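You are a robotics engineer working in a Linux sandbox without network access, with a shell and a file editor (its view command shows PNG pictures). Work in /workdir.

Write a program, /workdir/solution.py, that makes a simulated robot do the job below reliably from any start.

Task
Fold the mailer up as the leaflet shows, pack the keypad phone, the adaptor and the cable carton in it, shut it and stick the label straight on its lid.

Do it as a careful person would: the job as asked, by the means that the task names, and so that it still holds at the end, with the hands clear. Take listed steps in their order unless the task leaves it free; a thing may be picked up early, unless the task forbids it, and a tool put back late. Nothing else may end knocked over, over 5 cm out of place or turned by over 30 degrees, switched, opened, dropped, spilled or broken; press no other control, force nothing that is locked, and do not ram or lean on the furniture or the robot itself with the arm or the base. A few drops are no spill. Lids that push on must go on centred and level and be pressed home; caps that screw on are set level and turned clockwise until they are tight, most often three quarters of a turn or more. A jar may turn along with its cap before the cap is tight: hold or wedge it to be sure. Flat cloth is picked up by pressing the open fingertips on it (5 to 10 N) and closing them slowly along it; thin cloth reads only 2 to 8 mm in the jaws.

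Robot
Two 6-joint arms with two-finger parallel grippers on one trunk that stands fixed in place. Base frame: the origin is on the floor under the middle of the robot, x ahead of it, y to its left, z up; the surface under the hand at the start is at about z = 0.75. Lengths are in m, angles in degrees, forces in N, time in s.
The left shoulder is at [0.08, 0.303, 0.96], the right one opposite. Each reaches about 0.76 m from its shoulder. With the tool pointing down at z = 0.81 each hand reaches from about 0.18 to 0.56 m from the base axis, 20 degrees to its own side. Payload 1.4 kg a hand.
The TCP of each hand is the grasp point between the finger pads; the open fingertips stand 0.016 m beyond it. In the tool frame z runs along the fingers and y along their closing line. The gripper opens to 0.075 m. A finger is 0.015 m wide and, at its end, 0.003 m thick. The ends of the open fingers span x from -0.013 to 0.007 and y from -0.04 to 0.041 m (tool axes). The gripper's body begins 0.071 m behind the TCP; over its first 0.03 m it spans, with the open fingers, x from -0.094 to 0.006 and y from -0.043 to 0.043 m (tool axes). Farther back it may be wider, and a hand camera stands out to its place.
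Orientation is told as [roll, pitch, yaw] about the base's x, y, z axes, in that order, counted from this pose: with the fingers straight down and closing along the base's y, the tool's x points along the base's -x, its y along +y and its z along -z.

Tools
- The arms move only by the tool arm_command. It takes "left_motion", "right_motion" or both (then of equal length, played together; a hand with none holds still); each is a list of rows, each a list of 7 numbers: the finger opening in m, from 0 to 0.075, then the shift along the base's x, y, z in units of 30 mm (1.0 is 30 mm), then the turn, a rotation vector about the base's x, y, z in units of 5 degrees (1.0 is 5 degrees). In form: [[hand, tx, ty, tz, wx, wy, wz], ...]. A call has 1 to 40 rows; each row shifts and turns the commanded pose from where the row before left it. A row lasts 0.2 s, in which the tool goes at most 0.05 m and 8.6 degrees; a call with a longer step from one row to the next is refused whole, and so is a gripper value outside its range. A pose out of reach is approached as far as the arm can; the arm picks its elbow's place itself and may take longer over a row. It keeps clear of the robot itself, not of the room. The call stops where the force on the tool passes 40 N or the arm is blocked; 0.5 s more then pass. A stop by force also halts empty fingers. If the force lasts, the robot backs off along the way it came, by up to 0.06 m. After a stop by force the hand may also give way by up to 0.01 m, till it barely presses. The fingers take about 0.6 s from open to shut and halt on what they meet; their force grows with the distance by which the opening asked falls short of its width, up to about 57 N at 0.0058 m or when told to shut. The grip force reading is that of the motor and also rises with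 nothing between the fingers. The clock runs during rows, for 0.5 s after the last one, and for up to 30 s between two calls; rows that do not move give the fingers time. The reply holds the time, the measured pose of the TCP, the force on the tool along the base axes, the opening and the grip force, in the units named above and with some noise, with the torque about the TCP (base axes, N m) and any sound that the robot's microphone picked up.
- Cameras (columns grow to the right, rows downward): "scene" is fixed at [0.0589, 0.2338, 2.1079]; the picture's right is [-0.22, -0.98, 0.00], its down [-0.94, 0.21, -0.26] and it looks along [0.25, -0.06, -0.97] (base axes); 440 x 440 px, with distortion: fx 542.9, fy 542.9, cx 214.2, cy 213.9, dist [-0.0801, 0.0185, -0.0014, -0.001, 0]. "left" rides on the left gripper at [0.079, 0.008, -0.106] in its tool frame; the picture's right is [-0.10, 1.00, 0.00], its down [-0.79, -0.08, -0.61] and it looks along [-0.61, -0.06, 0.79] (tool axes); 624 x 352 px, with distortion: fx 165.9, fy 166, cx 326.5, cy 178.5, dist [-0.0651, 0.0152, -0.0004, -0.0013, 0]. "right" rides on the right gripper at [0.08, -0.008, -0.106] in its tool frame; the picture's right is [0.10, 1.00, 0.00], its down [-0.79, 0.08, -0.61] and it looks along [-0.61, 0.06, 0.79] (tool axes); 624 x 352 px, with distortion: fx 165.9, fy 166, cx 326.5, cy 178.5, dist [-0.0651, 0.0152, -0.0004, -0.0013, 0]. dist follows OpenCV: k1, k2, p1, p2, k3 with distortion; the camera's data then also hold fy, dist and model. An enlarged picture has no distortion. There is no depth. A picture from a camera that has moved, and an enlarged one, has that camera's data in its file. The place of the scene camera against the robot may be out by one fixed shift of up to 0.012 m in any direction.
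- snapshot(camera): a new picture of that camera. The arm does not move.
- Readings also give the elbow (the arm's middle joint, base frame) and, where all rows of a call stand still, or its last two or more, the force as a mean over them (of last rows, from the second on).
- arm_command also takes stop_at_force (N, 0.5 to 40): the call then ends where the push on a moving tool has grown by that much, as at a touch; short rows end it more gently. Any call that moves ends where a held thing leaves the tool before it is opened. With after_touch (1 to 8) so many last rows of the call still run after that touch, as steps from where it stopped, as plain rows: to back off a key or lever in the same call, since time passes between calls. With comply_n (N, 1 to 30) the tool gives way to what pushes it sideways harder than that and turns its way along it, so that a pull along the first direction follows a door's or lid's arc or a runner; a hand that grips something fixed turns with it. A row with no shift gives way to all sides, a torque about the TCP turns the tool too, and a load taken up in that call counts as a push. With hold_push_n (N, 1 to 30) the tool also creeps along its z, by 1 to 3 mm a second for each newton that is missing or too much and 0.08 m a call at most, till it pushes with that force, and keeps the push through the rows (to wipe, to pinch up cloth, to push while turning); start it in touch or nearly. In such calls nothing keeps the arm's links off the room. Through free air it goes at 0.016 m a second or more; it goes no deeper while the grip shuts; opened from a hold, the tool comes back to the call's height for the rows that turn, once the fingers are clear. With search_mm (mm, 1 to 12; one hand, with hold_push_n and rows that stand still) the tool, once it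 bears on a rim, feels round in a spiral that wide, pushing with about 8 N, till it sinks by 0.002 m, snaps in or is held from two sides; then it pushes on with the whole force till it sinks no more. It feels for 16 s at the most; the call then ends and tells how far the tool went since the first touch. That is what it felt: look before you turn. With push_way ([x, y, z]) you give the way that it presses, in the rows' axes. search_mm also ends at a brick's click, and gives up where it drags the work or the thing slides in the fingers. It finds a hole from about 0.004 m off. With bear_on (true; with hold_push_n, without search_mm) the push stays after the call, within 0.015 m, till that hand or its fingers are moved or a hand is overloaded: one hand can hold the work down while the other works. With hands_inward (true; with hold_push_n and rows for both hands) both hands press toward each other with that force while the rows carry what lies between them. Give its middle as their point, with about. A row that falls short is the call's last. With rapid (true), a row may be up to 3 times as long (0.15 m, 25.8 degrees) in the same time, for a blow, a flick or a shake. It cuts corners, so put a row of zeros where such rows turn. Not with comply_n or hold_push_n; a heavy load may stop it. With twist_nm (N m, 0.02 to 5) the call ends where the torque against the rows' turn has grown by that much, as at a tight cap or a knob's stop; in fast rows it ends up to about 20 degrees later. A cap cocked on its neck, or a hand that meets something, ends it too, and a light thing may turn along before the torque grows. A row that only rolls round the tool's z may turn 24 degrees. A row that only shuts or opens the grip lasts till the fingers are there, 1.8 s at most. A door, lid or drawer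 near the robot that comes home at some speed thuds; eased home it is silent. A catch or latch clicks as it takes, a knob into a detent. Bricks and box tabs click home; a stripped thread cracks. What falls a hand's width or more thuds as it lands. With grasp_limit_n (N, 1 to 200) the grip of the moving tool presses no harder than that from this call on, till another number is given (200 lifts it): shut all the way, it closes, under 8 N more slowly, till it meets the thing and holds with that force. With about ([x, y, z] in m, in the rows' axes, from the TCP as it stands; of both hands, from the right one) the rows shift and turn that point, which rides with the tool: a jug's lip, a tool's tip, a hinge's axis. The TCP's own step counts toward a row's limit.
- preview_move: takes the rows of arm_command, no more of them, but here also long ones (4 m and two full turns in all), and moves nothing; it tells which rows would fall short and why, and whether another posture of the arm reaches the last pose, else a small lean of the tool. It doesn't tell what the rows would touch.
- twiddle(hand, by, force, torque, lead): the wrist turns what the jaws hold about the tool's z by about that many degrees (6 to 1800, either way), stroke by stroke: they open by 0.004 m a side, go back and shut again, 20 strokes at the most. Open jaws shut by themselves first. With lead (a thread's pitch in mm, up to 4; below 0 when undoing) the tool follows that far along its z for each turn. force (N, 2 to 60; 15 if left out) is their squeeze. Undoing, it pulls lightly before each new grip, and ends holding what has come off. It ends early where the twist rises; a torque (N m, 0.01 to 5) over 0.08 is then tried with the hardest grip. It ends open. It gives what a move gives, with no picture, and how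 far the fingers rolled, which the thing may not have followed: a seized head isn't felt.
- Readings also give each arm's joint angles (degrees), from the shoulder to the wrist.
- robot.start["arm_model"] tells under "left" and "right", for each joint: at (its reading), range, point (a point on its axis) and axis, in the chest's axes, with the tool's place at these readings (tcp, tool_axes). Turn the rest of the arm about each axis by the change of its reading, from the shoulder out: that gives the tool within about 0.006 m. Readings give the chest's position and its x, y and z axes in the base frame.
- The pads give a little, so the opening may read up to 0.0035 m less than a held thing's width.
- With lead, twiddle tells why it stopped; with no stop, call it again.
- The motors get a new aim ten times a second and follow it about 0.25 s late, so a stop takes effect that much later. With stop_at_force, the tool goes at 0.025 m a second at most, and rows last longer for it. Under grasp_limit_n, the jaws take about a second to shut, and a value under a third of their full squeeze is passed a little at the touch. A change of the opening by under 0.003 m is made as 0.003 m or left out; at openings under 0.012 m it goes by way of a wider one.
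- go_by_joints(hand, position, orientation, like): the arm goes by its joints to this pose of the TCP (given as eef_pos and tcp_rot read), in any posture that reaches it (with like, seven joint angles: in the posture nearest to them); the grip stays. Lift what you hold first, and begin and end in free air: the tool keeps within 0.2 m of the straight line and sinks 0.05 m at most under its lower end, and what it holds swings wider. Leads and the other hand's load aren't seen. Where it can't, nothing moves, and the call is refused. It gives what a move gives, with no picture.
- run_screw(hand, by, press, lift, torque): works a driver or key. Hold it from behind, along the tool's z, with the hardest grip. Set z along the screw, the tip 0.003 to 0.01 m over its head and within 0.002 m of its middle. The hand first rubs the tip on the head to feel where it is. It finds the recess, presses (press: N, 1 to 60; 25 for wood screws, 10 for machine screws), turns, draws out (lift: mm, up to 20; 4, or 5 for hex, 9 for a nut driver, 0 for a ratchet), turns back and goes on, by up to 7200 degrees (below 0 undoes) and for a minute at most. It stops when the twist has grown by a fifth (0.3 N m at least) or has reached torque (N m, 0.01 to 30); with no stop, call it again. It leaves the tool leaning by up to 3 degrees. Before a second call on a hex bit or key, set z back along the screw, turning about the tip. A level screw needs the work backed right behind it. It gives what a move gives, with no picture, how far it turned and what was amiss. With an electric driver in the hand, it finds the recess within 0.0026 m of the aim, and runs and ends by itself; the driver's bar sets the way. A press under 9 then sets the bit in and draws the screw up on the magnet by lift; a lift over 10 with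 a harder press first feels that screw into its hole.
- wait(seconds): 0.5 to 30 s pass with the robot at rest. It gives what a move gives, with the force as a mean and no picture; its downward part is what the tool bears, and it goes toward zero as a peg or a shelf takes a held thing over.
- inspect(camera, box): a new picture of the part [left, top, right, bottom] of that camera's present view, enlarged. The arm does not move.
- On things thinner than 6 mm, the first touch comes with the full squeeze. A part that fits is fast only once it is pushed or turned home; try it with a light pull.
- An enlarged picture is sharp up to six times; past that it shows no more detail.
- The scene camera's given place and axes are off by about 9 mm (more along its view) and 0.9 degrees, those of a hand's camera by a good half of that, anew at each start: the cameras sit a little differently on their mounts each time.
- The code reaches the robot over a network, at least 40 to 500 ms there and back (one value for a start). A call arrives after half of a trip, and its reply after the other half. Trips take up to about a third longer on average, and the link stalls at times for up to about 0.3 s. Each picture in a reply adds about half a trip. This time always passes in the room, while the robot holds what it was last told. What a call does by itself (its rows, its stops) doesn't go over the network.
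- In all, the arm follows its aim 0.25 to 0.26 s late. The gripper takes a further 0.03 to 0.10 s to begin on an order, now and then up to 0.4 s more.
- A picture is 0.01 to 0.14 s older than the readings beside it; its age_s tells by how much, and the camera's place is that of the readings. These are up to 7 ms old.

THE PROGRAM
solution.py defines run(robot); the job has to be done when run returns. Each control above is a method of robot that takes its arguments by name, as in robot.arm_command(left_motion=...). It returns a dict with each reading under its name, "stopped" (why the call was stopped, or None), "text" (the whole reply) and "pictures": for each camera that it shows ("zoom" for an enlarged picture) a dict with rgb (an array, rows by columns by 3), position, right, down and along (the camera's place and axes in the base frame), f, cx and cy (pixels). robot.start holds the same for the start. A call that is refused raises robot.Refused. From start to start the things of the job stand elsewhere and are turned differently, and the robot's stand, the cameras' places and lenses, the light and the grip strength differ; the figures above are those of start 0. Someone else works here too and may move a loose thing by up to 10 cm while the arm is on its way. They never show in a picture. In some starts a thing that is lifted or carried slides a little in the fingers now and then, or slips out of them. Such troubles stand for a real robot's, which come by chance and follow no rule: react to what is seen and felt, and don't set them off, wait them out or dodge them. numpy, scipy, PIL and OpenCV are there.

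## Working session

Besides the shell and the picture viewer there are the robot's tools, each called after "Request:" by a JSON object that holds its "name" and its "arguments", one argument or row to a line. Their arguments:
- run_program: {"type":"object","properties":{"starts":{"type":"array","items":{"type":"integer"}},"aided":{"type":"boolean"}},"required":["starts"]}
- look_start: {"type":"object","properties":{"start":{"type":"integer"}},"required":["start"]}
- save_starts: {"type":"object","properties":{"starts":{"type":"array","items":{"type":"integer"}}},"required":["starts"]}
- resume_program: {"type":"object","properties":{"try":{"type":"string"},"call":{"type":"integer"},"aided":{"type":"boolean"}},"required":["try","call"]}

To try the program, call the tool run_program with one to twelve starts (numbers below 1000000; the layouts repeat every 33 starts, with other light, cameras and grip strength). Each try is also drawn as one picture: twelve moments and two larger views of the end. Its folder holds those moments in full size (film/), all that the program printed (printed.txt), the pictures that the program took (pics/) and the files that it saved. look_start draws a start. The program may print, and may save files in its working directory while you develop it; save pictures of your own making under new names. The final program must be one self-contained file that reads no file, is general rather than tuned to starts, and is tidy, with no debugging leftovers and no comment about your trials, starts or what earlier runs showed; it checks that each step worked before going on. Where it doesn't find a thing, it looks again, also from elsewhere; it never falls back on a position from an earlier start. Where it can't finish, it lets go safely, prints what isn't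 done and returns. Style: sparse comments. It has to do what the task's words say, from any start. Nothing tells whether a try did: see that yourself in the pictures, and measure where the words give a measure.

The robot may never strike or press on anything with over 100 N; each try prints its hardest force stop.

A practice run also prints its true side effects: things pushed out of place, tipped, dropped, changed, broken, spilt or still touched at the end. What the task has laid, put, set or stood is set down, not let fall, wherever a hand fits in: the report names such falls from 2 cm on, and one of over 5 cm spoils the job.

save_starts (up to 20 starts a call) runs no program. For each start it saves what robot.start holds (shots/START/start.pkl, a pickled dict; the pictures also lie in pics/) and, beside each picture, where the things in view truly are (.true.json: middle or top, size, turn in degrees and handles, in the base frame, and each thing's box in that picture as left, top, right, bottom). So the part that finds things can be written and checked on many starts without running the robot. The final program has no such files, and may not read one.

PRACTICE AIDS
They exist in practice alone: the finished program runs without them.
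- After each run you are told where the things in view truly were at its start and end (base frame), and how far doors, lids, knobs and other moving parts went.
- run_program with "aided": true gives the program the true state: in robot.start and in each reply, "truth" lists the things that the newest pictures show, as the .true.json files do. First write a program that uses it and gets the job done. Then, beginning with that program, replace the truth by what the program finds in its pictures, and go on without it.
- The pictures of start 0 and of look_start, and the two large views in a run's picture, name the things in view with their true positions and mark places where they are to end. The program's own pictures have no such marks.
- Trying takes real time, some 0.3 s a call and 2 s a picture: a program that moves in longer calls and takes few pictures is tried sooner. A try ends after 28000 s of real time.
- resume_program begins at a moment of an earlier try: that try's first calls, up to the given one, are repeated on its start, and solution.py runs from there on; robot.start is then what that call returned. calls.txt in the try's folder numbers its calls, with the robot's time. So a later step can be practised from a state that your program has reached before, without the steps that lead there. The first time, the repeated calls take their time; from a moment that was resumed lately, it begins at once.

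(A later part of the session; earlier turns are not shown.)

```bash
cd /workdir && cp -r src /tmp/src_095 && cat src/z_run.py src/f_shut.py src/d_job.py
```

```text
class Worker(Labeller):
    def learn_cameras(self, places, frame=None):
        """Calibrates on the flat blank; again, if the blank was moved meanwhile."""
        errors = [self.arm[h].errors for h in HANDS] + [self.eyes.scene_error]
        for _ in range(3):
            self.calibrate(frame or self.frame, places)
            fitted = self.frame
            self.find_blank()
            if fitted.near(self.frame, 0.006, 2):
                self.mailer.frame = fitted
                return
            self.arm["left"].errors, self.arm["right"].errors, self.eyes.scene_error = errors
            self.find_blank()
        raise Trouble("the cameras could not be calibrated")

    def survey(self):
        self.park(*HANDS)
        self.find_blank()
        self.learn_cameras(ROUGH, Frame(*np.clip(self.frame.out(MIDDLE / 2)[:2], (0.38, -0.04), (0.43, 0.04)), 0))
        self.find_label()
        for thing in self.things:
            self.locate(thing)
        self.room = Room(self.eyes.look("scene"), self.mailer, self.things, self.label)

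    def make_room(self):
        _, self.plan, way, in_way = self.room.plan(self.frame, self.things)
        self.arrange(way, in_way)

    def slide_blank(self):
        goal = self.plan["flat"]
        for attempt in range(14):
            self.find_blank()
            if (abs(wrap(self.frame.place - goal)) < vec(0.007, 0.012, 3) * (1 + attempt / 8)).all():
                return
            way = self.room.way(self.frame, goal, self.things)
            turns = abs(wrap(way[:, 2] - self.frame.yaw))
            for most in (58, 42, 27, 12):
                part = way[:max(2, np.argmax(turns > most))] if turns.max() > most else way
                if self.drag([Frame(*f) for f in part[:1:-3][::-1]] or [Frame(*part[-1])]):
                    break
        raise Trouble("the blank could not be slid into place")

    def place_blank(self):
        self.slide_blank()
        self.arrange([])
        self.learn_cameras(FINE)

    def lift_front(self):
        for attempt in range(8):
            lifted = self.mailer.folds["front"] > 30
            if not lifted:
                if self.mailer.folds["back"] < 10 and not self.frame.near(Frame(*self.plan["flat"]), 0.03, 9):
                    self.park(*HANDS)
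                    self.slide_blank()
                lifted = self.pry_front((-0.047, -0.05, -0.044, -0.052)[attempt % 4])
                self.track()
            if lifted or attempt % 2:
                if self.scoop_front():
                    return
                self.find("front")
        raise Trouble("the front wall could not be lifted")

    def fold_ends(self):
        for _ in range(5):
            if self.mailer.folds["back"] < 14:
                self.lift_front()
                self.crack_back()
            if 14 <= self.mailer.folds["back"] < 38:
                self.tilt_back()
                self.track("back")
            if self.mailer.folds["back"] >= 38:
                self.raise_back()
            self.leave(*HANDS)
            self.find("back")
            if self.mailer.folds["back"] > 65:
                return
        raise Trouble("the back wall could not be folded up")

    def fold_ears(self, hand):
        """Folds the two ears of one side in; says whether the front wall stayed up meanwhile."""
        ears = {wall: f"{hand} {wall} ear" for wall in ("back", "front")}
        for _ in range(2):
            self.see_folds(*(name for name in ears.values() if self.mailer.folds[name]))
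            limp = [wall for wall, name in ears.items() if self.mailer.folds[name] < 72]
            for wall in limp:
                self.fold_ear(hand, wall, loose=hand == "left")
            if limp:
                self.park(hand)
                self.track("back")
                if not (self.pinches("right") or self.front_stands("left")):
                    return False
        self.mailer.folds |= dict.fromkeys(ears.values(), 88)
        return True

    def set_walls(self):
        """Stands both end walls just short of upright, and leaves the left hand holding them so."""
        for attempt in range(8):
            if not self.pinches("right"):
                self.leave(*HANDS)
                self.find("back")
                self.secure("right", "ears", self.take_front)
            if self.mailer.folds["back"] < 72 - 2 * attempt:
                self.stand_back()
            else:
                self.stand_front("right", 87)
                self.clamp_ears("left")
                if self.pinches("left") and abs(self.mailer.folds["back"] - 86) < 2.5 + attempt / 3:
                    self.leave("right")
                    self.track("back")
                    if self.walls_stand("left", 3.2 + attempt / 3):
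                        return
                self.leave("left")
            if self.pinches("right"):
                self.track("back")
        raise Trouble("the end walls do not stand")

    def fold_left_ears(self):
        self.secure("right", "ears", self.take_front)
        self.fold_ears("left")

    def fold_right_ears(self):
        for _ in range(4):
            self.set_walls()
            if self.fold_ears("right"):
                return
        raise Trouble("the front wall does not stay up")

    def fold_left_side(self):
        for attempt in range(5):
            if attempt:
                self.leave(*HANDS)
                self.fold_right_ears()
            self.secure("right", "left", self.take_ears)
            if self.walls_stand("right", 3.5 + attempt / 2) and self.raise_side("left") and self.roll_side("left"):
                return
        raise Trouble("the left side could not be rolled in")

    def fold_right_side(self):
        for _ in range(3):
            self.secure("left", "right", self.take_ears)
            if self.raise_side("right") and self.roll_side("right"):
                self.mailer.folds |= {"front": 89, "back": 89}
                return
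            self.leave("right")
        raise Trouble("the right side could not be rolled in")

    def pack_all(self):
        self.secure("left", "pack", self.take_ears)
        self.leave("left")
        for thing in list(self.things):
            self.pack(thing)
        self.find()

    def fold_flaps(self):
        least = {"tuck": 45, "right wing": 82, "left wing": 82}
        for _ in range(3):
            limp = [name for name in least if self.mailer.folds[name] < least[name]]
            if not limp:
                return
            for name in limp:
                hand = "left" if name == "left wing" else "right"
                if not self.pinches(OTHER[hand]):
                    self.leave(hand)
                self.secure(OTHER[hand], "shut", self.hold_front)
                self.fold_tuck() if name == "tuck" else self.fold_wing(hand)
                self.park(hand)
            self.leave(*HANDS)
            self.find()
            self.see_folds(*least)
        if min(self.mailer.folds[name] - least[name] for name in least) < -10:
            raise Trouble("the flaps of the lid do not stay folded")

    def shut(self):
        for _ in range(4):
            if self.mailer.folds["lid"] < 20:
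                self.fold_flaps()
            if self.mailer.folds["lid"] < 62:
                self.shut_lid()
            self.press_lid()
            self.park("left")
            self.mailer.folds["back"] = 91
            if not self.track(variants=[{"lid": a, "tuck": 90 if a > 60 else 66} for a in range(90, -1, -18)]):
                break
            if self.mailer.folds["lid"] > 84:
                return
            self.see_folds("tuck", "left wing", "right wing")
        raise Trouble("the lid could not be shut")

    def stick_label(self):
        for _ in range(3):
            self.take_label()
            goal = Frame(*self.frame.out((0.001, -0.001, 0))[:2], self.frame.yaw - 1)
            held, seen = self.lay_label(goal)
            if seen:
                break
            self.rig.nudge("right", (-0.02, -0.05, 0.08), 0.03)
            self.park("right")
        else:
            raise Trouble("the label did not get to the lid")
        self.press_label(held, seen)
        self.track()
        seen = self.see_label(seen)
        if not seen or not seen.near(self.frame, 0.02, 6):
            raise Trouble("the label is not straight on the lid")

    def stand_clear(self):
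        """Lets go of whatever the hands hold, without dropping it, and takes them away."""
        for hand, arm in self.arm.items():
            self.rig.relax(hand)
            if arm.actual.p[2] < BENCH + 0.2:
                arm.aim = arm.actual.opened(arm.aim.w)
                self.release(hand, min(OPEN, arm.reading.w + 0.025))
            self.park(hand)

    def steps(self):
        return (self.survey, self.make_room, self.place_blank, self.fold_ends, self.fold_left_ears, self.fold_right_ears,
                self.fold_left_side, self.fold_right_side, self.pack_all, self.fold_flaps, self.shut, self.stick_label)


def run(robot):
    job = Worker(robot)
    steps = job.steps()
    for k, step in enumerate(steps):
        try:
            step()
        except (Trouble, robot.Refused) as trouble:
            job.stand_clear()
            print(f"Stopped: {trouble}. Not done:", ", ".join(s.__name__.replace("_", " ") for s in steps[k:]))
            return
    print("The mailer is folded, packed, shut and labelled.")


class Shutter(Folder):
    def hold_front(self, hand):
        def at(z, w):
            return self.on_front(hand, 90, w, z, v=0.045, roll=48)

        self.rig.move(0.04, 7.5, **{hand: at(0.13, 0.026)})
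        self.rig.follow(hand, [at(0.076, 0.026)], 0.02, 0)
        self.rig.move(0.012, **{hand: at(0.044, 0.026)})
        self.rig.move(0.012, rest=3, **{hand: at(0.044, 0)})
        self.rig.move(0.012, **{hand: at(0.044, 0).pushing(-17 * UP)})

    def on_tuck(self, fold, twist=0, w=0.022, v=0.068):
        """Fingers astride the tuck from the right; they bear on it when twisted by some 25 degrees."""
        R, t = Mailer(self.frame, self.mailer.folds | {"tuck": fold}).placements()["tuck"]
        p = self.frame.into(R @ vec(0.2565, -v, Mailer.CARD / 2 + twist / 10000) + t)
        return self.pose(p, lean("right", 0, 66, fold - 90 + twist), w, (0, 0, 0.004))

    def fold_tuck(self):
        move, start = self.rig.move, max(0, self.mailer.folds["tuck"])
        move(0.04, 7.5, right=self.on_tuck(start, 15, 0.05, 0.14).shifted(0.02 * UP))
        self.rig.follow("right", [self.on_tuck(start, 15, 0.05, 0.105)], 0.02, 0)
        move(0.015, right=[self.on_tuck(start, 15, 0.04), self.on_tuck(start, 25)])
        self.rig.follow("right", [self.on_tuck(a, 32) for a in (20, 42, 64, 85, 105, 122) if a > start], most=2, within=0.012)
        self.rig.relax("right")
        move(0.015, right=[self.on_tuck(a, 15) for a in (100, 80)] + [self.on_tuck(64, 0, 0.03)])
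        move(0.03, right=self.on_tuck(64, 0, 0.03, 0.15).shifted(0.02 * UP))
        self.mailer.folds["tuck"] = 64

    def on_wing(self, hand, fold, out=0.035, behind=0.004, push=0.0, give=0.0):
        turn = lean(hand, 0, np.interp(fold, (60, 170), (55, 63)), 15, np.interp(fold, (20, 70, 140, 170), (22, 10, 45, 55)))
        pose = self.on_panel(f"{hand} wing", {f"{hand} wing": fold}, (0.168, SIDE[hand] * (0.0845 + out), -behind), turn)
        return pose.shifted(-give * self.frame.R[:, 0]).pushing(self.frame.R @ vec(-cos(fold), -SIDE[hand] * sin(fold), 0) * push)

    def fold_wing(self, hand):
        move, start = self.rig.move, max(0, self.mailer.folds[f"{hand} wing"] - 15)
        move(0.04, 7.5, **{hand: self.on_wing(hand, start, 0.085, 0.02).shifted(0.03 * UP)})
        move(0.02, **{hand: self.on_wing(hand, start, 0.038, 0.03)})
        sweep = ((15, 3, 0.014), (38, 3, 0.019), (65, 2, 0.015), (95, 1.5, 0.006), (125, 1.5, 0), (152, 1.5, 0), (175, 2, 0), (186, 3, 0))
        self.rig.follow(hand, [self.on_wing(hand, a, push=f, give=g) for a, f, g in sweep if a > start + 10], most=4, within=0.012, gate=0.012)
        self.rig.relax(hand)
        move(0.015, **{hand: [self.on_wing(hand, a) for a in (150, 125, 100, 75)] + [self.on_wing(hand, 70, behind=0.05)]})
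        self.mailer.folds[f"{hand} wing"] = 92

    def on_corner(self, slope, tuck, w=0.043, reach=0.037, push=0.0):
        """The front fingertip on the tuck, the other towards the lid, which slopes up so much from its crease."""
        R, t = self.mailer.placements()["back"]
        hinge = self.frame.into(R @ vec(0.117, 0.01, Mailer.CARD / 2) + t)
        down_lid, flap = ry(slope)[:, 0], ry(slope + 180 - tuck)
        p = hinge - 0.1045 * down_lid + flap @ vec(reach, 0, -0.0015)
        return self.finger(p, lean("left", max(12, 55 - slope), 0, 90), w, (-1, 0, 0), push * down_lid)

    def shut_lid(self):
        move, rest = self.rig.move, self.mailer.folds["tuck"]
        slope = 180 - self.mailer.folds["back"] - self.mailer.folds["lid"]
        first = self.on_corner(slope, rest)
        move(0.04, 7.5, left=first.shifted(0.045 * UP))
        self.rig.follow("left", [first.shifted(0.008 * UP)], 0.02, 0)
        way = ((86, 72, 1), (78, 88, 2), (68, 102, 3), (57, 112, 3), (46, 116, 3), (36, 116, 2), (27, 116, 2), (20, 114, 2))
        self.rig.follow("left", [self.on_corner(a, b, push=f) for a, b, f in way if a < slope], most=3, within=0.004)

    def on_top(self, slope, pitch, w, push):
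        """The rear fingertip on the lid."""
        R, t = self.mailer.placements()["back"]
        hinge = self.frame.into(R @ vec(0.117, 0.01, Mailer.CARD / 2) + t)
        p = hinge + ry(slope) @ vec(-0.068, 0, 0.0015)
        return self.finger(p, lean("left", pitch, 0, 90), w, (1, 0, 0), -push * ry(slope)[:, 2])

    def press_lid(self):
        way = ((19, 22, 0.047, 5), (15, 8, 0.056, 5), (8, 2, 0.056, 6), (0, 2, 0.056, 8))
        if self.arm["left"].aim.w == OPEN:
            self.rig.move(0.04, 7.5, left=self.on_top(30, 22, 0.047, 0).shifted(0.04 * UP))
        self.rig.relax("left")
        for pose in way:
            self.rig.move(0.006, left=self.on_top(*pose))
        self.rig.move(0.01, rest=2, left=self.on_top(-1, 2, 0.056, 16))
        self.let_go("left")


PARK = {"left": (0.23, 0.55, 0.98), "right": (0.25, -0.48, 0.98)}


def lean(hand, pitch=0.0, roll=0.0, yaw=0.0, swing=0.0):
    """A tool turned by yaw towards the other hand, its top leant out to its own side and to the robot,
    and the whole then swung round from that side towards the robot."""
    return rz(SIDE[hand] * swing) @ ry(-pitch) @ rx(-SIDE[hand] * roll) @ rz(-SIDE[hand] * yaw)


def parked(hand):
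    return Pose(vec(*PARK[hand]), rz(SIDE[hand] * 30) @ DOWN, OPEN)


class Job:
    def __init__(self, robot):
        self.rig = Rig(robot)
        self.arm = self.rig.arm
        self.eyes = Eyes(self.rig)
        self.mailer = Mailer(Frame(0.4, 0, 0))
        self.things = things_to_pack()
        self.label = self.room = self.plan = self.relief = None
        self.ear_shift = dict.fromkeys(HANDS, 0.0)

    @property
    def frame(self):
        return self.mailer.frame

    def pose(self, *arguments, **named):
        return self.mailer.frame.pose(*arguments, **named)

    def park(self, *hands):
        away = {h: parked(h) for h in hands if np.linalg.norm(self.arm[h].aim.p - PARK[h]) > 0.002}
        if away and self.rig.move(0.04, 7.5, **away):
            for arm in (self.arm[h] for h in away):
                if np.linalg.norm(arm.lag) > 0.011 and not arm.bias.any():
                    arm.rejoin()

    def views(self, regions, hands):
        """Pictures of these round regions of the bench, and then of the bench as these hands see it."""
        for centre, radius in regions:
            yield self.eyes.overview(centre, radius), centre, radius
        for hand, (x, y, yaw) in itertools.product(hands, ((0.36, 0.38, 0), (0.3, 0.3, -35))):
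            self.rig.move(0.04, 7.5, **{hand: Pose(vec(x, SIDE[hand] * y, 1.02), rz(SIDE[hand] * yaw) @ DOWN, OPEN)})
            view = self.eyes.look(hand)
            self.park(hand)
            yield view, vec(0.48, SIDE[hand] * 0.25, BENCH), 0.3

    def find_blank(self):
        for view, _, _ in self.views([(vec(x, 0, BENCH), radius) for x, radius in ((0.45, 0.45), (0.5, 0.36), (0.45, 0.55))], HANDS):
            score, mailer = search_blank(view)
            x, _, share = fit_outline(lambda x: ([view], mailer.varied(x)), vec(0.02, 0.02, 0.1), (6, 4, 3))
            if score > 0.6 and share > 0.3:
                self.mailer = mailer.varied(x)
                return
        raise Trouble("the flat mailer is not to be seen")

    def measure(self, names, span, variants=({},)):
        """The share of the mailer that is seen, and the best fitting variant with its place and these folds measured."""
        view = self.eyes.overview(self.frame.out((0.02, 0, 0.03)), 0.24 + span)
        relief, free = Relief(view, self.room.edge), tuple(dict.fromkeys(("lid" if self.mailer.folds["right outer"] else "back", *names)))
        rough = [relief.cover(Mailer(self.frame, self.mailer.folds | folds), names, span) for folds in variants]
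        mailer, share = max((relief.match(mailer, free) for mailer in rough), key=lambda found: found[1])
        return share, mailer, relief

    def track(self, *names, variants=({},)):
        """Follows the mailer, looking farther afield if need be; says whether it was seen."""
        found = self.measure(names, 0.03, variants)
        if found[0] < 0.24:
            found = max(found, self.measure(names, 0.12, variants), key=lambda found: found[0])
        share, mailer, self.relief = found
        if share > 0.15:
            self.mailer = mailer
        return share > 0.15

    def find(self, *names):
        """Follows the mailer with the hands out of the way."""
        self.park(*HANDS)
        if not (self.track(*names) or self.track("back", "lid", *names)):
            raise Trouble("the mailer is not to be seen")

    def see_folds(self, *names):
        """Reads these folds off the last picture of the mailer."""
        for name in names:
            self.mailer.folds[name] = self.relief.fold(self.mailer, name, range(-15, 111, 5))

    def see_front(self):
        """Reads off the last picture whether the folded front wall stands, or has sprung back."""
        self.mailer.folds["front"] = self.relief.fold(self.mailer, "front", (49, 86))
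        return self.mailer.folds["front"] > 60

    def calibrate(self, frame, places):
        shots, tips = [self.eyes.take("scene", self.eyes.scene_box(self.frame.out((0.07, 0, 0)), 0.29))], []
        for hand in HANDS:
            close = []
            for u, v, z, *turn in places:
                self.rig.move(0.04, 7.5, **{hand: frame.pose((u, SIDE[hand] * v, z), lean(hand, *turn), OPEN)})
                shots.append(self.eyes.take(hand))
                if turn[0] > 20:
                    close.append(self.eyes.take(hand, (256, 110, 396, 210)))
            px = self.eyes.finger_tips(close) if close else None
            if px is not None:
                tips.append((close[0], px))
            self.rig.nudge(hand, (0, 0, 0.06), 0.04)
            self.park(hand)
        self.mailer, misfit = self.eyes.calibrate(shots, tips, self.mailer)
        return misfit

    def touch(self, p, turn, force=(0, 0, 0)):
        """The pose of the shut fingers whose lowest corner is at the height of p."""
        R = turn @ DOWN
        return self.pose(vec(*p) + (0, 0, 0.0055 * abs(R[2, 0]) + 0.003 * abs(R[2, 1])), turn, 0, push=force)

    def drag_spots(self, hand, frames):
        """The places on the blank that this hand can follow through the frames, each with its track and pose."""
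        for spot in DRAG_SPOTS:
            track = np.array([f.out(spot) for f in frames])
            if (SIDE[hand] * track[:, 1]).min() < -0.07 or track[:, 0].min() < max(0.29, self.room.edge + 0.02):
                continue
            for pitch in (5, 16, 27):
                first = self.touch(spot, rz(-self.frame.yaw) @ lean(hand, pitch, 22, 45))
                poses = [first.shifted(p - track[0]) for p in track]
                if (self.arm[hand].reaches(*(p.shifted(0.03 * first.R[:, 2] + 0.03 * UP) for p in poses))
                        and min(self.room.clearance(hand_cloud(0) @ p.R.T + p.p) for p in poses) > 0.008):
                    yield track, poses, pitch
                    break

    def drag(self, frames):
        """Presses two fingertips, far apart, on the flat blank and slides it through the frames."""
        frames = [self.frame] + frames
        pairs = [(np.linalg.norm(a[0][0] - b[0][0]) - 0.002 * (a[2] + b[2]), a[1], b[1])
                 for a, b in itertools.product(*(list(self.drag_spots(h, frames)) for h in HANDS))
                 if (a[0] - b[0])[:, 1].min() > 0.11]
        if not pairs:
            return False
        ways, move = dict(zip(HANDS, max(pairs, key=lambda pair: pair[0])[1:])), self.rig.move
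        move(0.04, 7.5, **{h: way[0].shifted(0.08 * UP) for h, way in ways.items()})
        moved = move(0.012, **{h: [way[0].shifted(0.01 * UP), way[0], way[0].pushing(-6 * UP)] for h, way in ways.items()})
        for k in range(1, len(frames)):
            for _ in range(3):
                light = [h for h in HANDS if moved and self.arm[h].force[2] < 3]
                for hand in light:
                    ways[hand] = [pose.shifted(-0.003 * UP) for pose in ways[hand]]
                    moved &= self.rig.nudge(hand, -0.003 * UP)
            pulls = {h: 3.2 * (way[k].p - way[k - 1].p) / max(0.004, np.linalg.norm(way[k].p - way[k - 1].p)) for h, way in ways.items()}
            moved = moved and move(0.012, **{h: [pose.pushing(pulls[h] - 6 * UP) for pose in way[k - 1:k + 1]] for h, way in ways.items()})
        for _ in range(2):
            if moved and max(np.linalg.norm(self.arm[h].lag[:2]) for h in HANDS) > 0.004:
                for hand in HANDS:
                    self.arm[hand].lean_in(2, (1, 1, 0))
                moved = move(0.012, **{h: self.arm[h].aim for h in HANDS})
        for hand in HANDS:
            self.rig.relax(hand)
        ends = {h: arm.aim.eased().shifted(-arm.lag * (1, 1, 0)) for h, arm in self.arm.items()}
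        move(0.015, **{h: [end.pushing(-6 * UP), end, end.shifted(0.015 * UP)] for h, end in ends.items()})
        move(0.04, **{h: end.shifted(0.1 * UP) for h, end in ends.items()})
        self.park(*HANDS)
        return True


DRAG_SPOTS = [(u, s * v, Mailer.CARD) for u, v in ((0, 0.2), (0, 0.13), (0, 0.06), (-0.085, 0.115), (-0.09, 0.05), (0.085, 0.115),
                                                   (0.09, 0.04), (0.18, 0.11), (0.17, 0.04), (0.245, 0.04)) for s in (1, -1)]
ROUGH = ((-0.02, 0.06, 0.12, 10, 10, 30), (0.0, 0.12, 0.12, 0, 25, 90))
FINE = ((0.0, 0.22, 0.09, 0, 10, 90), (0.08, 0.15, 0.09, 25, 30, 70), (-0.02, 0.12, 0.09, 0, 40, 90),
        (-0.11, 0.02, 0.07, 5, 10, 80), (-0.04, -0.03, 0.09, 30, 20, 40), (-0.07, 0.15, 0.06, -5, -10, 0),
        (0.0, 0.08, 0.08, 30, 0, -20), (-0.02, 0.02, 0.04, 15, 0, 0))
```

```bash
cd /workdir && cat src/e_fold.py
```

```text
FRONT_CREASE, BACK_CREASE = vec(-0.054, 0, 0.0015), vec(0.054, 0, 0.0015)


def rolled(side):
    return {f"{side} outer": 90, f"{side} top": 81, f"{side} inner": 99, f"{side} front ear": 90, f"{side} back ear": 90}


class Folder(Job):
    def finger(self, p, turn, w=0.0, side=(1, 0, 0), push=(0, 0, 0)):
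        """The pose that puts the end of the pad on that side at p."""
        y = np.sign((turn @ DOWN)[:, 1] @ vec(*side)) * w / 2
        return self.pose(p, turn, w, (0, y, TIP), push)

    def hold(self, hand, u, v, turn, force=20, over=0.07):
        on, arm = self.touch((u, v, Mailer.CARD), turn), self.arm[hand]
        self.rig.move(0.04, 7.5, **{hand: on.shifted(over * UP)})
        self.rig.move(0.015, **{hand: [on.shifted(0.006 * UP), on, on.pushing(-0.6 * force * UP)]})
        on = on.shifted(-arm.lag * UP)
        return any(self.rig.move(0.015, **{hand: on.pushing(-share * force * UP)}) for share in (1, 0.75, 0.5))

    def let_go(self, hand, way=0.09 * UP):
        free = self.arm[hand].aim.eased()
        self.rig.relax(hand)
        self.rig.move(0.025, **{hand: [free, free.shifted(0.1 * way), free.shifted(way)]})

    def release(self, hand, w=0.026):
        free = self.arm[hand].aim.eased()
        self.rig.move(0.01, **{hand: free})
        self.rig.move(0.01, rest=1, **{hand: free.opened(w)})
        self.let_go(hand, -0.09 * free.R[:, 2] + 0.02 * UP)

    def leave(self, *hands):
        """Takes these hands off the mailer and out of the way."""
        for hand in hands:
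            if not self.arm[hand].aim.w and self.arm[hand].aim.p[2] < BENCH + 0.075:
                self.release(hand)
        self.park(*hands)

    def squeeze(self, hand):
        return self.rig.reply[hand + "_grasp_force"]

    def pinches(self, hand):
        return not self.arm[hand].aim.w and 0.001 < self.arm[hand].reading.w < 0.012

    def pry_front(self, u):
        """With one finger on the floor and one at the edge, cracks the front crease; says whether the edge came along."""
        def span(angle=0, w=OPEN, far=0, near=0, z=0):
            gap = min(OPEN, w + 0.003)
            pose = self.finger((u, 0.06, Mailer.CARD + z), lean("left", 2.5 - angle, 0, 90), gap, push=(far / 8, 0, -far))
            return pose.pushing(-near * UP, (0, -gap / 2, TIP)).opened(w)

        move, held = self.rig.move, False
        move(0.04, 7.5, left=span(z=0.04))
        self.rig.follow("left", [span(z=0.008)], 0.015, 0)
        move(0.004, left=[span(), span(far=2, near=1), span(far=6, near=2), span(far=15, near=4)])
        for w in OPEN - 0.0032 * np.arange(1, 6):
            move(1, rest=1, left=span(0, w, 17, 4))
            if self.squeeze("left") > 10.5:
                break
        for angles in ((8, 16, 22), (28, 34)):
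            move(1, 8.4, left=[span(angle, w, 19, -4) for angle in angles])
            if self.squeeze("left") < 1.5:
                break
            held = True
        self.rig.relax("left")
        move(0.01, left=[span(angles[-1], w), span(angles[-1], w, z=0.006), span(25, z=0.02), span(10, z=0.07)])
        return held

    def on_front(self, hand, angle, w=0.0, reach=0.036, floor=0, v=0.055, roll=18):
        """Fingers astride the front wall, which stands at this angle on a floor raised about the back crease.

        A wide opening is taken up by the far finger, which keeps the hand off the robot's deck.
        """
        flat = self.pose(FRONT_CREASE + (-reach, SIDE[hand] * v, max(0.0, w / 2 - 0.015)), lean(hand, 90, roll, 90), w)
        return self.frame.swung(self.frame.swung(flat, FRONT_CREASE, ry(angle)), BACK_CREASE, ry(floor))

    def under_front(self, u, z):
        return self.finger((u, -0.055, z), lean("right", 34, 18, 90, 8), 0.07, (-1, 0, 0))

    def scoop_front(self):
        """With the back wall held down, slips a finger under the front wall; says whether it could pinch it."""
        move, follow = self.rig.move, self.rig.follow
        move(0.04, 7.5, right=self.under_front(-0.128, 0.05))
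        self.hold("left", 0.088, 0.07, lean("left", -3, 42, 90))
        follow("right", [self.under_front(-0.128, 0.012)], most=0)
        z = 0.0065
        for u in (-0.126, -0.116, -0.105):
            move(0.005, right=self.under_front(u, z))
            if self.arm["right"].force[2] > 7:
                z += 0.002
                move(right=self.under_front(u, z))
        follow("right", [self.on_front("right", 48, 0.06, 0.047), self.on_front("right", 54, 0.028)], 0.006, 2)
        move(0.008, rest=3, right=self.on_front("right", 54))
        self.rig.relax("right")
        if self.pinches("right"):
            self.mailer.folds["front"] = 50
            return True
        self.release("right")
        self.let_go("left")
        return False

    def crack_back(self):
        """Lifts the floor by the front wall to crack the back crease, then folds the front wall up."""
        move = self.rig.move
        self.rig.follow("right", [self.on_front("right", 54 - 0.68 * f, floor=f) for f in (12, 25, 40, 55, 70)], within=0.004)
        self.rig.relax("right")
        move(0.012, right=[self.on_front("right", 54 - 0.68 * f, floor=f) for f in (55, 40, 25)])
        self.let_go("left", vec(0, 0.06, 0.09))
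        # drawn back, so that the lid rises clear of whatever its end touches
        drawn = [self.on_front("right", a, floor=f).shifted(-0.014 * self.frame.R[:, 0]) for a, f in ((37, 25), (47, 12))]
        move(0.01, right=drawn + [self.on_front("right", a) for a in (54, 70, 88, 108)])
        move(0.01, right=[self.on_front("right", a) for a in (85, 68, 54)])
        self.mailer.folds["back"] = 23
        self.track("back")

    def on_lid(self, angle, w=0.03, v=0.072, behind=0.0015, reach=0.122):
        """Fingers astride the left wing, or shut, with the end of the lower one behind the lid."""
        along, back = vec(cos(angle), 0, sin(angle)), vec(sin(angle), 0, -cos(angle))
        roll = np.interp(angle, (25, 50, 100, 150), (60, 72, 72, 45))
        axis = lean("left", 0, roll, 0, np.interp(angle, (40, 80), (10 + 150 * max(0, self.frame.o[1]), 6)))[:, 2]
        y = unit(cross(axis, ry(max(0, angle - 90)) @ along if w else ry(min(0, angle - 75)) @ back))
        turn = np.column_stack([cross(y, axis), y, axis])
        p = BACK_CREASE + (0, v, 0) + reach * along + behind * back
        return self.finger(p, turn, w, back) if w else self.pose(p, turn, 0, (0.006, 0, TIP))

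    def tilt_back(self):
        """With the floor held down, folds the back wall up by the lid till it stays at half height."""
        move, follow, pinched = self.rig.move, self.rig.follow, self.pinches("right")
        hold_floor = functools.partial(self.hold, "right", -0.03, -0.06, lean("right", 24, 33, 90), 14, 0.11)
        if not pinched:
            hold_floor()
            self.track("back")
        low = np.clip(self.mailer.folds["back"] - 3, 8, 24)
        behind = min(0.024, 0.122 * sin(low) - 0.007)
        outside = self.on_lid(low, 0.05, 0.148, min(0.012, behind))
        move(0.04, 7.5, left=outside.shifted(0.07 * UP))
        move(0.012, left=[outside, self.on_lid(low, 0.05, 0.115, behind), self.on_lid(low + 7, 0.045, 0.09, 0.025)])
        if pinched:
            move(0.008, right=[self.on_front("right", 54, 0.03), self.on_front("right", 57, 0.07, 0.045)])
            away = self.on_front("right", 57, 0.07, 0.074)
            move(0.03, right=[away, away.shifted(0.06 * UP)])
            hold_floor()
        move(0.012, left=self.on_lid(32, 0.045, 0.075, 0.015))
        follow("left", [self.on_lid(a, 0.045) for a in (46, 62, 78, 95, 112)], 0.015, within=0.008)
        self.rig.relax("left")
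        move(0.02, left=[self.on_lid(a, 0.045) for a in (95, 78, 62, 48)] + [self.on_lid(46, 0.045, 0.15, 0.008)])
        self.let_go("right", 0.11 * UP)
        self.mailer.folds["back"] = 49

    def raise_back(self):
        """With the side held down, folds the back wall far over, so that it springs back to upright."""
        move, follow, start = self.rig.move, self.rig.follow, self.mailer.folds["back"] - 5
        move(0.04, 7.5, left=self.on_lid(start, 0, 0.155, 0.008))
        self.hold("right", 0, -0.175, lean("right", 5, 20, 0), 19, 0.11)
        move(0.015, left=[self.on_lid(start, 0, 0.1, 0.022), self.on_lid(start + 16, 0, 0.072, 0.012)])
        sweep = ((78, 0.072, 0.122, 0), (96, 0.06, 0.122, 0), (114, 0.045, 0.122, 1), (130, 0.03, 0.115, 2), (142, 0.03, 0.098, 4),
                 (150, 0.03, 0.088, 7), (153, 0.03, 0.084, 13))
        follow("left", [self.on_lid(a, 0, v, reach=r).pushing(-f * UP) for a, v, r, f in sweep], 0.015, 4, 0.03)
        self.rig.relax("left")
        move(0.02, left=[self.on_lid(a, 0, v, reach=r) for a, v, r in ((148, 0.03, 0.085), (135, 0.04, 0.09), (120, 0.05, 0.1), (100, 0.06, 0.11), (80, 0.07, 0.12))])
        self.let_go("left", self.frame.R @ vec(0, 0.09, 0.02))
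        self.let_go("right", 0.12 * UP)
        self.mailer.folds["back"] = 80

    def grip(self, hand, angle, w=0.0, reach=0.034):
        return self.on_front(hand, angle, w, reach, v=0.04, roll=32)

    def take_front(self, hand):
        """Pinches the front wall, from higher up where the robot's deck is in the way, and stands it up."""
        self.see_front()
        angle, move = self.mailer.folds["front"], self.rig.move
        edge = FRONT_CREASE + ry(angle) @ (-0.062, 0, 0)
        for steeper in range(0, 21, 5):
            way = [self.frame.swung(self.grip(hand, angle, w, reach), edge, ry(steeper)) for w, reach in ((OPEN, 0.072), (0.06, 0.046))]
            way += [self.grip(hand, angle + steeper + 4, 0.03), self.grip(hand, angle + steeper + 6)]
            if self.arm[hand].reaches(*way):
                break
        if not move(0.04, 7.5, **{hand: way[0].shifted(0.05 * UP)}):
            return
        self.rig.follow(hand, way[:1], 0.02, 0)
        move(0.01, **{hand: way[1:3]})
        move(0.008, rest=3, **{hand: way[3]})
        if self.pinches(hand):
            self.stand_front(hand, 84)

    def stand_front(self, hand, angle, force=12):
        self.rig.move(0.01, **{hand: self.grip(hand, angle).pushing(-force * UP)})
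        self.mailer.folds["front"] = angle

    def on_panel(self, name, folds, flat, turn, push=0.0):
        """The shut fingers at a point given on the flat blank, carried along with this panel by these folds."""
        R, t = Mailer(self.frame, self.mailer.folds | folds).placements()[name]
        return self.pose(self.frame.into(R @ vec(*flat) + t), turn, 0).pushing(push * R[:, 2])

    def fold_ear(self, hand, wall, loose=False):
        name, s = f"{hand} {wall} ear", 1 if wall == "back" else -1

        def at(fold, out=None, behind=0.004, push=0.0):
            out = out or np.interp(fold, (10, 50, 100, 140), (0.041, 0.035, 0.035, 0.04))
            turn = lean(hand, np.interp(fold, (45, 110), (46, 33)), 22, 90) if wall == "back" else lean(hand, 12, 25, -55)
            give = np.interp(fold, (95, 170), (0, 20 * loose))
            return self.on_panel(name, {name: fold, wall: self.mailer.folds[wall] - give}, (s * 0.088, SIDE[hand] * (0.0922 + out), -behind), turn, push)

        first = at(-5, 0.07, 0.018)
        self.rig.move(0.04, 7.5, **{hand: first.shifted(self.frame.R @ vec(-0.02, SIDE[hand] * 0.03, 0.09))})
        self.rig.move(0.015, **{hand: [first, at(-5, 0.043, 0.017)]})
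        self.rig.follow(hand, [at(a, push=1.2) for a in (25, 50, 75, 100, 125, 148, 172 if wall == "back" else 166)], most=1.8, within=0.008)
        self.rig.relax(hand)
        self.rig.move(0.015, **{hand: [at(a) for a in (145, 120, 95, 70)] + [at(65, 0.07, 0.01)]})
        self.rig.move(0.04, **{hand: self.arm[hand].aim.shifted(self.frame.R @ vec(-0.01, SIDE[hand] * 0.02, 0.08))})
        self.mailer.folds[name] = 86

    def stand_back(self):
        move, rest = self.rig.move, self.mailer.folds["back"] - 6
        outside = self.on_lid(rest, 0, 0.16, 0.01)
        move(0.04, 7.5, left=outside.shifted(0.04 * UP))
        move(0.02, left=[outside, self.on_lid(rest, 0, 0.09, 0.02)] + [self.on_lid(a, 0, 0.072) for a in (rest + 12, 85, 96)])
        move(0.02, left=[self.on_lid(78, 0, 0.072, 0.01), self.on_lid(76, 0, 0.165, 0.01)])
        self.mailer.folds["back"] = 82

    def on_side(self, hand, outer, over=0, w=0.0, roll=0, reach=0.04, behind=0.004):
        """The leading fingertip on the inner wall, which is rolled so far over the outer wall."""
        folds = {f"{hand} outer": outer, f"{hand} top": over / 2, f"{hand} inner": over / 2}
        R, t = Mailer(self.frame, folds).placements()[f"{hand} inner"]
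        p = self.frame.into(R @ vec(0, SIDE[hand] * (0.1656 + reach), -behind) + t)
        return self.finger(p, lean(hand, 32, roll), w, (0, -SIDE[hand], 0))

    def raise_side(self, hand):
        """Tips the mailer to get under the side, and sweeps it upright; says whether it went up freely."""
        move, holder, s = self.rig.move, OTHER[hand], SIDE[hand]
        level = self.arm[holder].aim.eased()
        tipped = self.frame.swung(level, (0, -s * 0.11, 0), rx(s * 10))
        outside = self.on_side(hand, 14, roll=45, reach=0.085)
        move(0.04, 7.5, **{hand: outside.shifted(0.07 * UP)})
        move(0.01, **{holder: [level, tipped]})
        move(0.015, **{hand: [outside, self.on_side(hand, 16, roll=48, reach=0.048), self.on_side(hand, 26, roll=55, reach=0.044)]})
        move(0.01, **{holder: [level, level.pushing(-12 * UP)]})
        sweep = [self.on_side(hand, a, roll=r) for a, r in ((42, 55), (58, 50), (74, 40), (90, 25))]
        if self.rig.follow(hand, sweep, within=0.005):
            return True
        self.rig.relax(hand)
        move(0.02, **{hand: [*sweep[1::-1], self.on_side(hand, 30, roll=50, reach=0.09), outside.shifted(0.09 * UP)]})
        return False

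    def on_wall(self, hand, w=0.0, z=0.015, v=0.0923, push=(0, 0, 0)):
        return self.pose((0.004, SIDE[hand] * v, z), lean(hand, 32), w, push=vec(*push) * (1, SIDE[hand], 1))

    def roll_side(self, hand):
        """Rolls the inner wall over the ears and pushes its tabs home; says whether it had the side in hand."""
        move = self.rig.move
        path = [self.on_side(hand, 92, a, w, roll) for a, w, roll in
                ((22, 0, 15), (45, 0.02, 8), (68, 0.048, 4), (90, 0.068, 0), (112, 0.068, 0), (135, 0.064, 0))]
        for _ in range(3):
            self.rig.follow(hand, path, most=8, within=0.005)
            if self.arm[hand].force[2] < 12:
                break
            self.rig.relax(hand)
            path = [pose.shifted(SIDE[hand] * 0.005 * self.frame.R[:, 1]) for pose in path[-4:]]
        move(0.008, **{hand: [self.on_wall(hand, 0.058, 0.03, 0.088, (0, 2, -1)), self.on_wall(hand, 0.056, 0.018, push=(0, 2, -1))]})
        self.rig.relax(hand)
        self.rig.clicks = 0
        for attempt in range(4):
            if attempt:
                move(0.01, rest=1, **{hand: [self.on_wall(hand, z=0.016), self.on_wall(hand, 0.04, 0.018)]})
            move(1, rest=3, **{hand: self.on_wall(hand, z=0.018, push=-3 * UP)})
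            if self.arm[hand].reading.w < 0.005:
                return False
            move(1, rest=4, options={"grasp_limit_n": 8}, **{hand: self.on_wall(hand, z=0.018, push=-6 * UP)})
            move(0.005, rest=4, **{hand: self.on_wall(hand, z=0.014, push=-17 * UP)})
            move(0.005, rest=2, options={"grasp_limit_n": 200}, **{hand: self.on_wall(hand, z=0.012, push=-12 * UP)})
            move(rest=1, **{hand: self.arm[hand].aim})
            if self.rig.clicks:
                break
        else:
            raise Trouble(f"the tabs of the {hand} wall did not click home")
        self.mailer.folds |= rolled(hand)
        return True

    def track_walls(self):
        self.track(*(() if self.mailer.folds["left outer"] else ("back",)))

    def carry(self, hand, frame):
        """Moves the mailer, held by this hand, to another place; says whether it is still in hand."""
        here, old = self.arm[hand].aim.eased(), self.frame
        if not old.near(frame, 0.008, 3):
            there = Pose(frame.out(old.into(here.p)), frame.R @ old.R.T @ here.R, here.w)
            self.rig.move(0.015, **{hand: [here, here.shifted(0.008 * UP), there.shifted(0.008 * UP)]})
            self.rig.follow(hand, [there.shifted(0.006 * UP)], most=1)
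            self.rig.relax(hand)
            self.rig.move(0.015, **{hand: [there, there.pushing(-12 * UP)]})
            self.mailer.frame = frame
        self.track_walls()
        return self.pinches(hand) and self.frame.near(frame, 0.025, 8)

    def secure(self, hand, stage, take):
        """Has this hand alone hold the mailer, by that grip, at the place that is planned for this stage."""
        for _ in range(5):
            if not self.pinches(hand):
                take(hand)
            if self.pinches(hand):
                self.leave(OTHER[hand])
                if self.carry(hand, Frame(*self.plan[stage])):
                    return
            self.leave(hand)
            self.track_walls()
        raise Trouble("the mailer could not be taken in hand")

    def on_ears(self, hand, u=0.0065, z=0.012, w=0.0, push=(0, 0, 0)):
        return self.pose((u + self.ear_shift[hand], SIDE[hand] * 0.0922, z), lean(hand, 32), w, push=push)

    def straddle_ears(self, hand, u, z):
        self.rig.move(0.04, 7.5, **{hand: self.on_ears(hand, -0.02, 0.1, 0.036)})
        self.rig.follow(hand, [self.on_ears(hand, 0.0, 0.072, 0.036)], 0.02, 0)
        self.rig.follow(hand, [self.on_ears(hand, u, z, 0.036)], 0.012, 0, 0.0025)

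    def clamp_ears(self, hand):
        """Takes both ears of one side in one light pinch, slides it down till the walls stand, and grips."""
        def slid(mm, push):
            return self.on_ears(hand, 0.012 - 0.001 * mm, 0.022 - 0.0013 * mm, push=push)

        move, slide = self.rig.move, 0.0
        self.straddle_ears(hand, 0.012, 0.022)
        for limit in (6, 7.5, 5):
            move(1, rest=6, options={"grasp_limit_n": limit}, **{hand: slid(0, (0, 0, 0))})
            if self.squeeze(hand) < 18:
                break
        for _ in range(7):
            seen = self.mailer.folds["back"] = self.measure(("back",), 0.02)[1].folds["back"]
            if seen > 84.6 or slide > 13:
                break
            slide += np.clip(0.6 * (86 - seen), 1, 3.5)
            move(0.0015, **{hand: slid(slide, (-1, 0, -2))})
        for limit in (200, 45, 200):
            move(0.003, rest=3, options={"grasp_limit_n": limit}, **{hand: self.arm[hand].aim})
            if self.squeeze(hand) > 35 and limit == 200:
                break
        move(0.003, **{hand: slid(slide, -min(12, 0.35 * self.squeeze(hand)) * UP)})

    def front_stands(self, hand):
        """Whether the last picture shows the front wall still held up by the ears in this hand."""
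        stands = self.see_front()
        if not stands:
            self.ear_shift[hand] = max(-0.005, self.ear_shift[hand] - 0.003)
        return stands

    def walls_stand(self, hand, within):
        if not self.front_stands(hand):
            return False
        if self.mailer.folds["back"] < 80:
            self.ear_shift[hand] = min(0.005, self.ear_shift[hand] + 0.003)
        return abs(self.mailer.folds["back"] - 86) < within

    def take_ears(self, hand):
        self.straddle_ears(hand, 0.0065, 0.012)
        self.rig.move(0.01, rest=3, **{hand: self.on_ears(hand)})
        self.rig.move(0.01, **{hand: self.on_ears(hand, push=-12 * UP)})
```

```bash
cd /workdir && for s in 4 123 124; do echo "=== $s"; grep -n '####' runs/095_start$s/log.txt | cut -c1-200; done
```

```text
=== 4
12:#### survey call 21 t=32 real 96
13:21 #### m[-2 3 1] -1 
93:#### make_room call 82 t=154 real 408
94:82 #### m[-2 3 1] -1 
352:#### place_blank call 334 t=565 real 1148
353:334 #### m[3 -8 2] -2 
446:#### fold_ends call 412 t=726 real 1479
447:412 #### m[3 -9 2] -1 
497:#### fold_left_ears call 452 t=806 real 1729
498:452 #### m[6 -9 1] -1 bw=62 fw=83 lbe=85 lfe=101 rbe=-3
563:#### fold_right_ears call 503 t=912 real 2140
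564:503 #### m[5 -9 2] -2 bw=85 fw=88 lbe=92 lfe=92 rfe=91
614:#### fold_left_side call 543 t=987 real 2389
615:543 #### m[10 -6 1] -1 fw=88 lbe=90 lfe=90 liw=99 low=90 lwt=82 rbe=90 rfe=90
655:#### fold_right_side call 575 t=1048 real 2585
656:575 #### m[9 -8 1] -1 lbe=90 lfe=90 liw=99 low=90 lwt=82 rbe=90 rfe=90 riw=99 row=90 rwt=82
783:#### pack_all call 665 t=1213 real 2928
784:665 #### m[6 -9 1] -2 
870:#### fold_flaps call 736 t=1358 real 3436
871:736 #### m[6 -8 1] -1 
951:#### FAIL shut Traceback (most recent call last):
=== 123
12:#### survey call 21 t=26 real 78
13:21 #### m[3 0 1] -1 
34:#### make_room call 36 t=54 real 137
35:36 #### m[3 0 1] -1 
64:#### place_blank call 103 t=137 real 412
65:103 #### m[5 -6 2] -1 
180:#### FAIL fold_ends Traceback (most recent call last):
=== 124
12:#### survey call 21 t=25 real 84
13:21 #### m[-3 3 1] -0 
71:#### make_room call 66 t=91 real 247
72:66 #### m[-3 3 1] -0 
96:#### place_blank call 128 t=167 real 504
97:128 #### m[-2 4 2] 0 
181:#### fold_ends call 200 t=291 real 826
182:200 #### m[-2 4 2] 0 
231:#### fold_left_ears call 239 t=354 real 1045
232:239 #### m[-2 4 1] 0 bw=57 fw=83 lbe=86 lfe=98 rbe=-2
296:#### fold_right_ears call 289 t=438 real 1274
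297:289 #### m[-2 4 1] -0 bw=87 fw=87 lbe=91 lfe=91 rfe=89
341:#### fold_left_side call 322 t=489 real 1448
342:322 #### m[-1 5 1] 1 fw=86 lbe=90 lfe=90 liw=98 low=90 lwt=82 rbe=89 rfe=89
382:#### fold_right_side call 354 t=535 real 1597
383:354 #### m[0 3 1] 0 lbe=90 lfe=90 liw=98 low=90 lwt=82 rbe=90 rfe=90 riw=98 row=90 rwt=83
531:#### pack_all call 459 t=674 real 1891
532:459 #### m[-2 4 1] 0 
631:#### fold_flaps call 543 t=797 real 2419
632:543 #### m[28 4 1] 1 llwg=26
717:#### FAIL shut Traceback (most recent call last):
```

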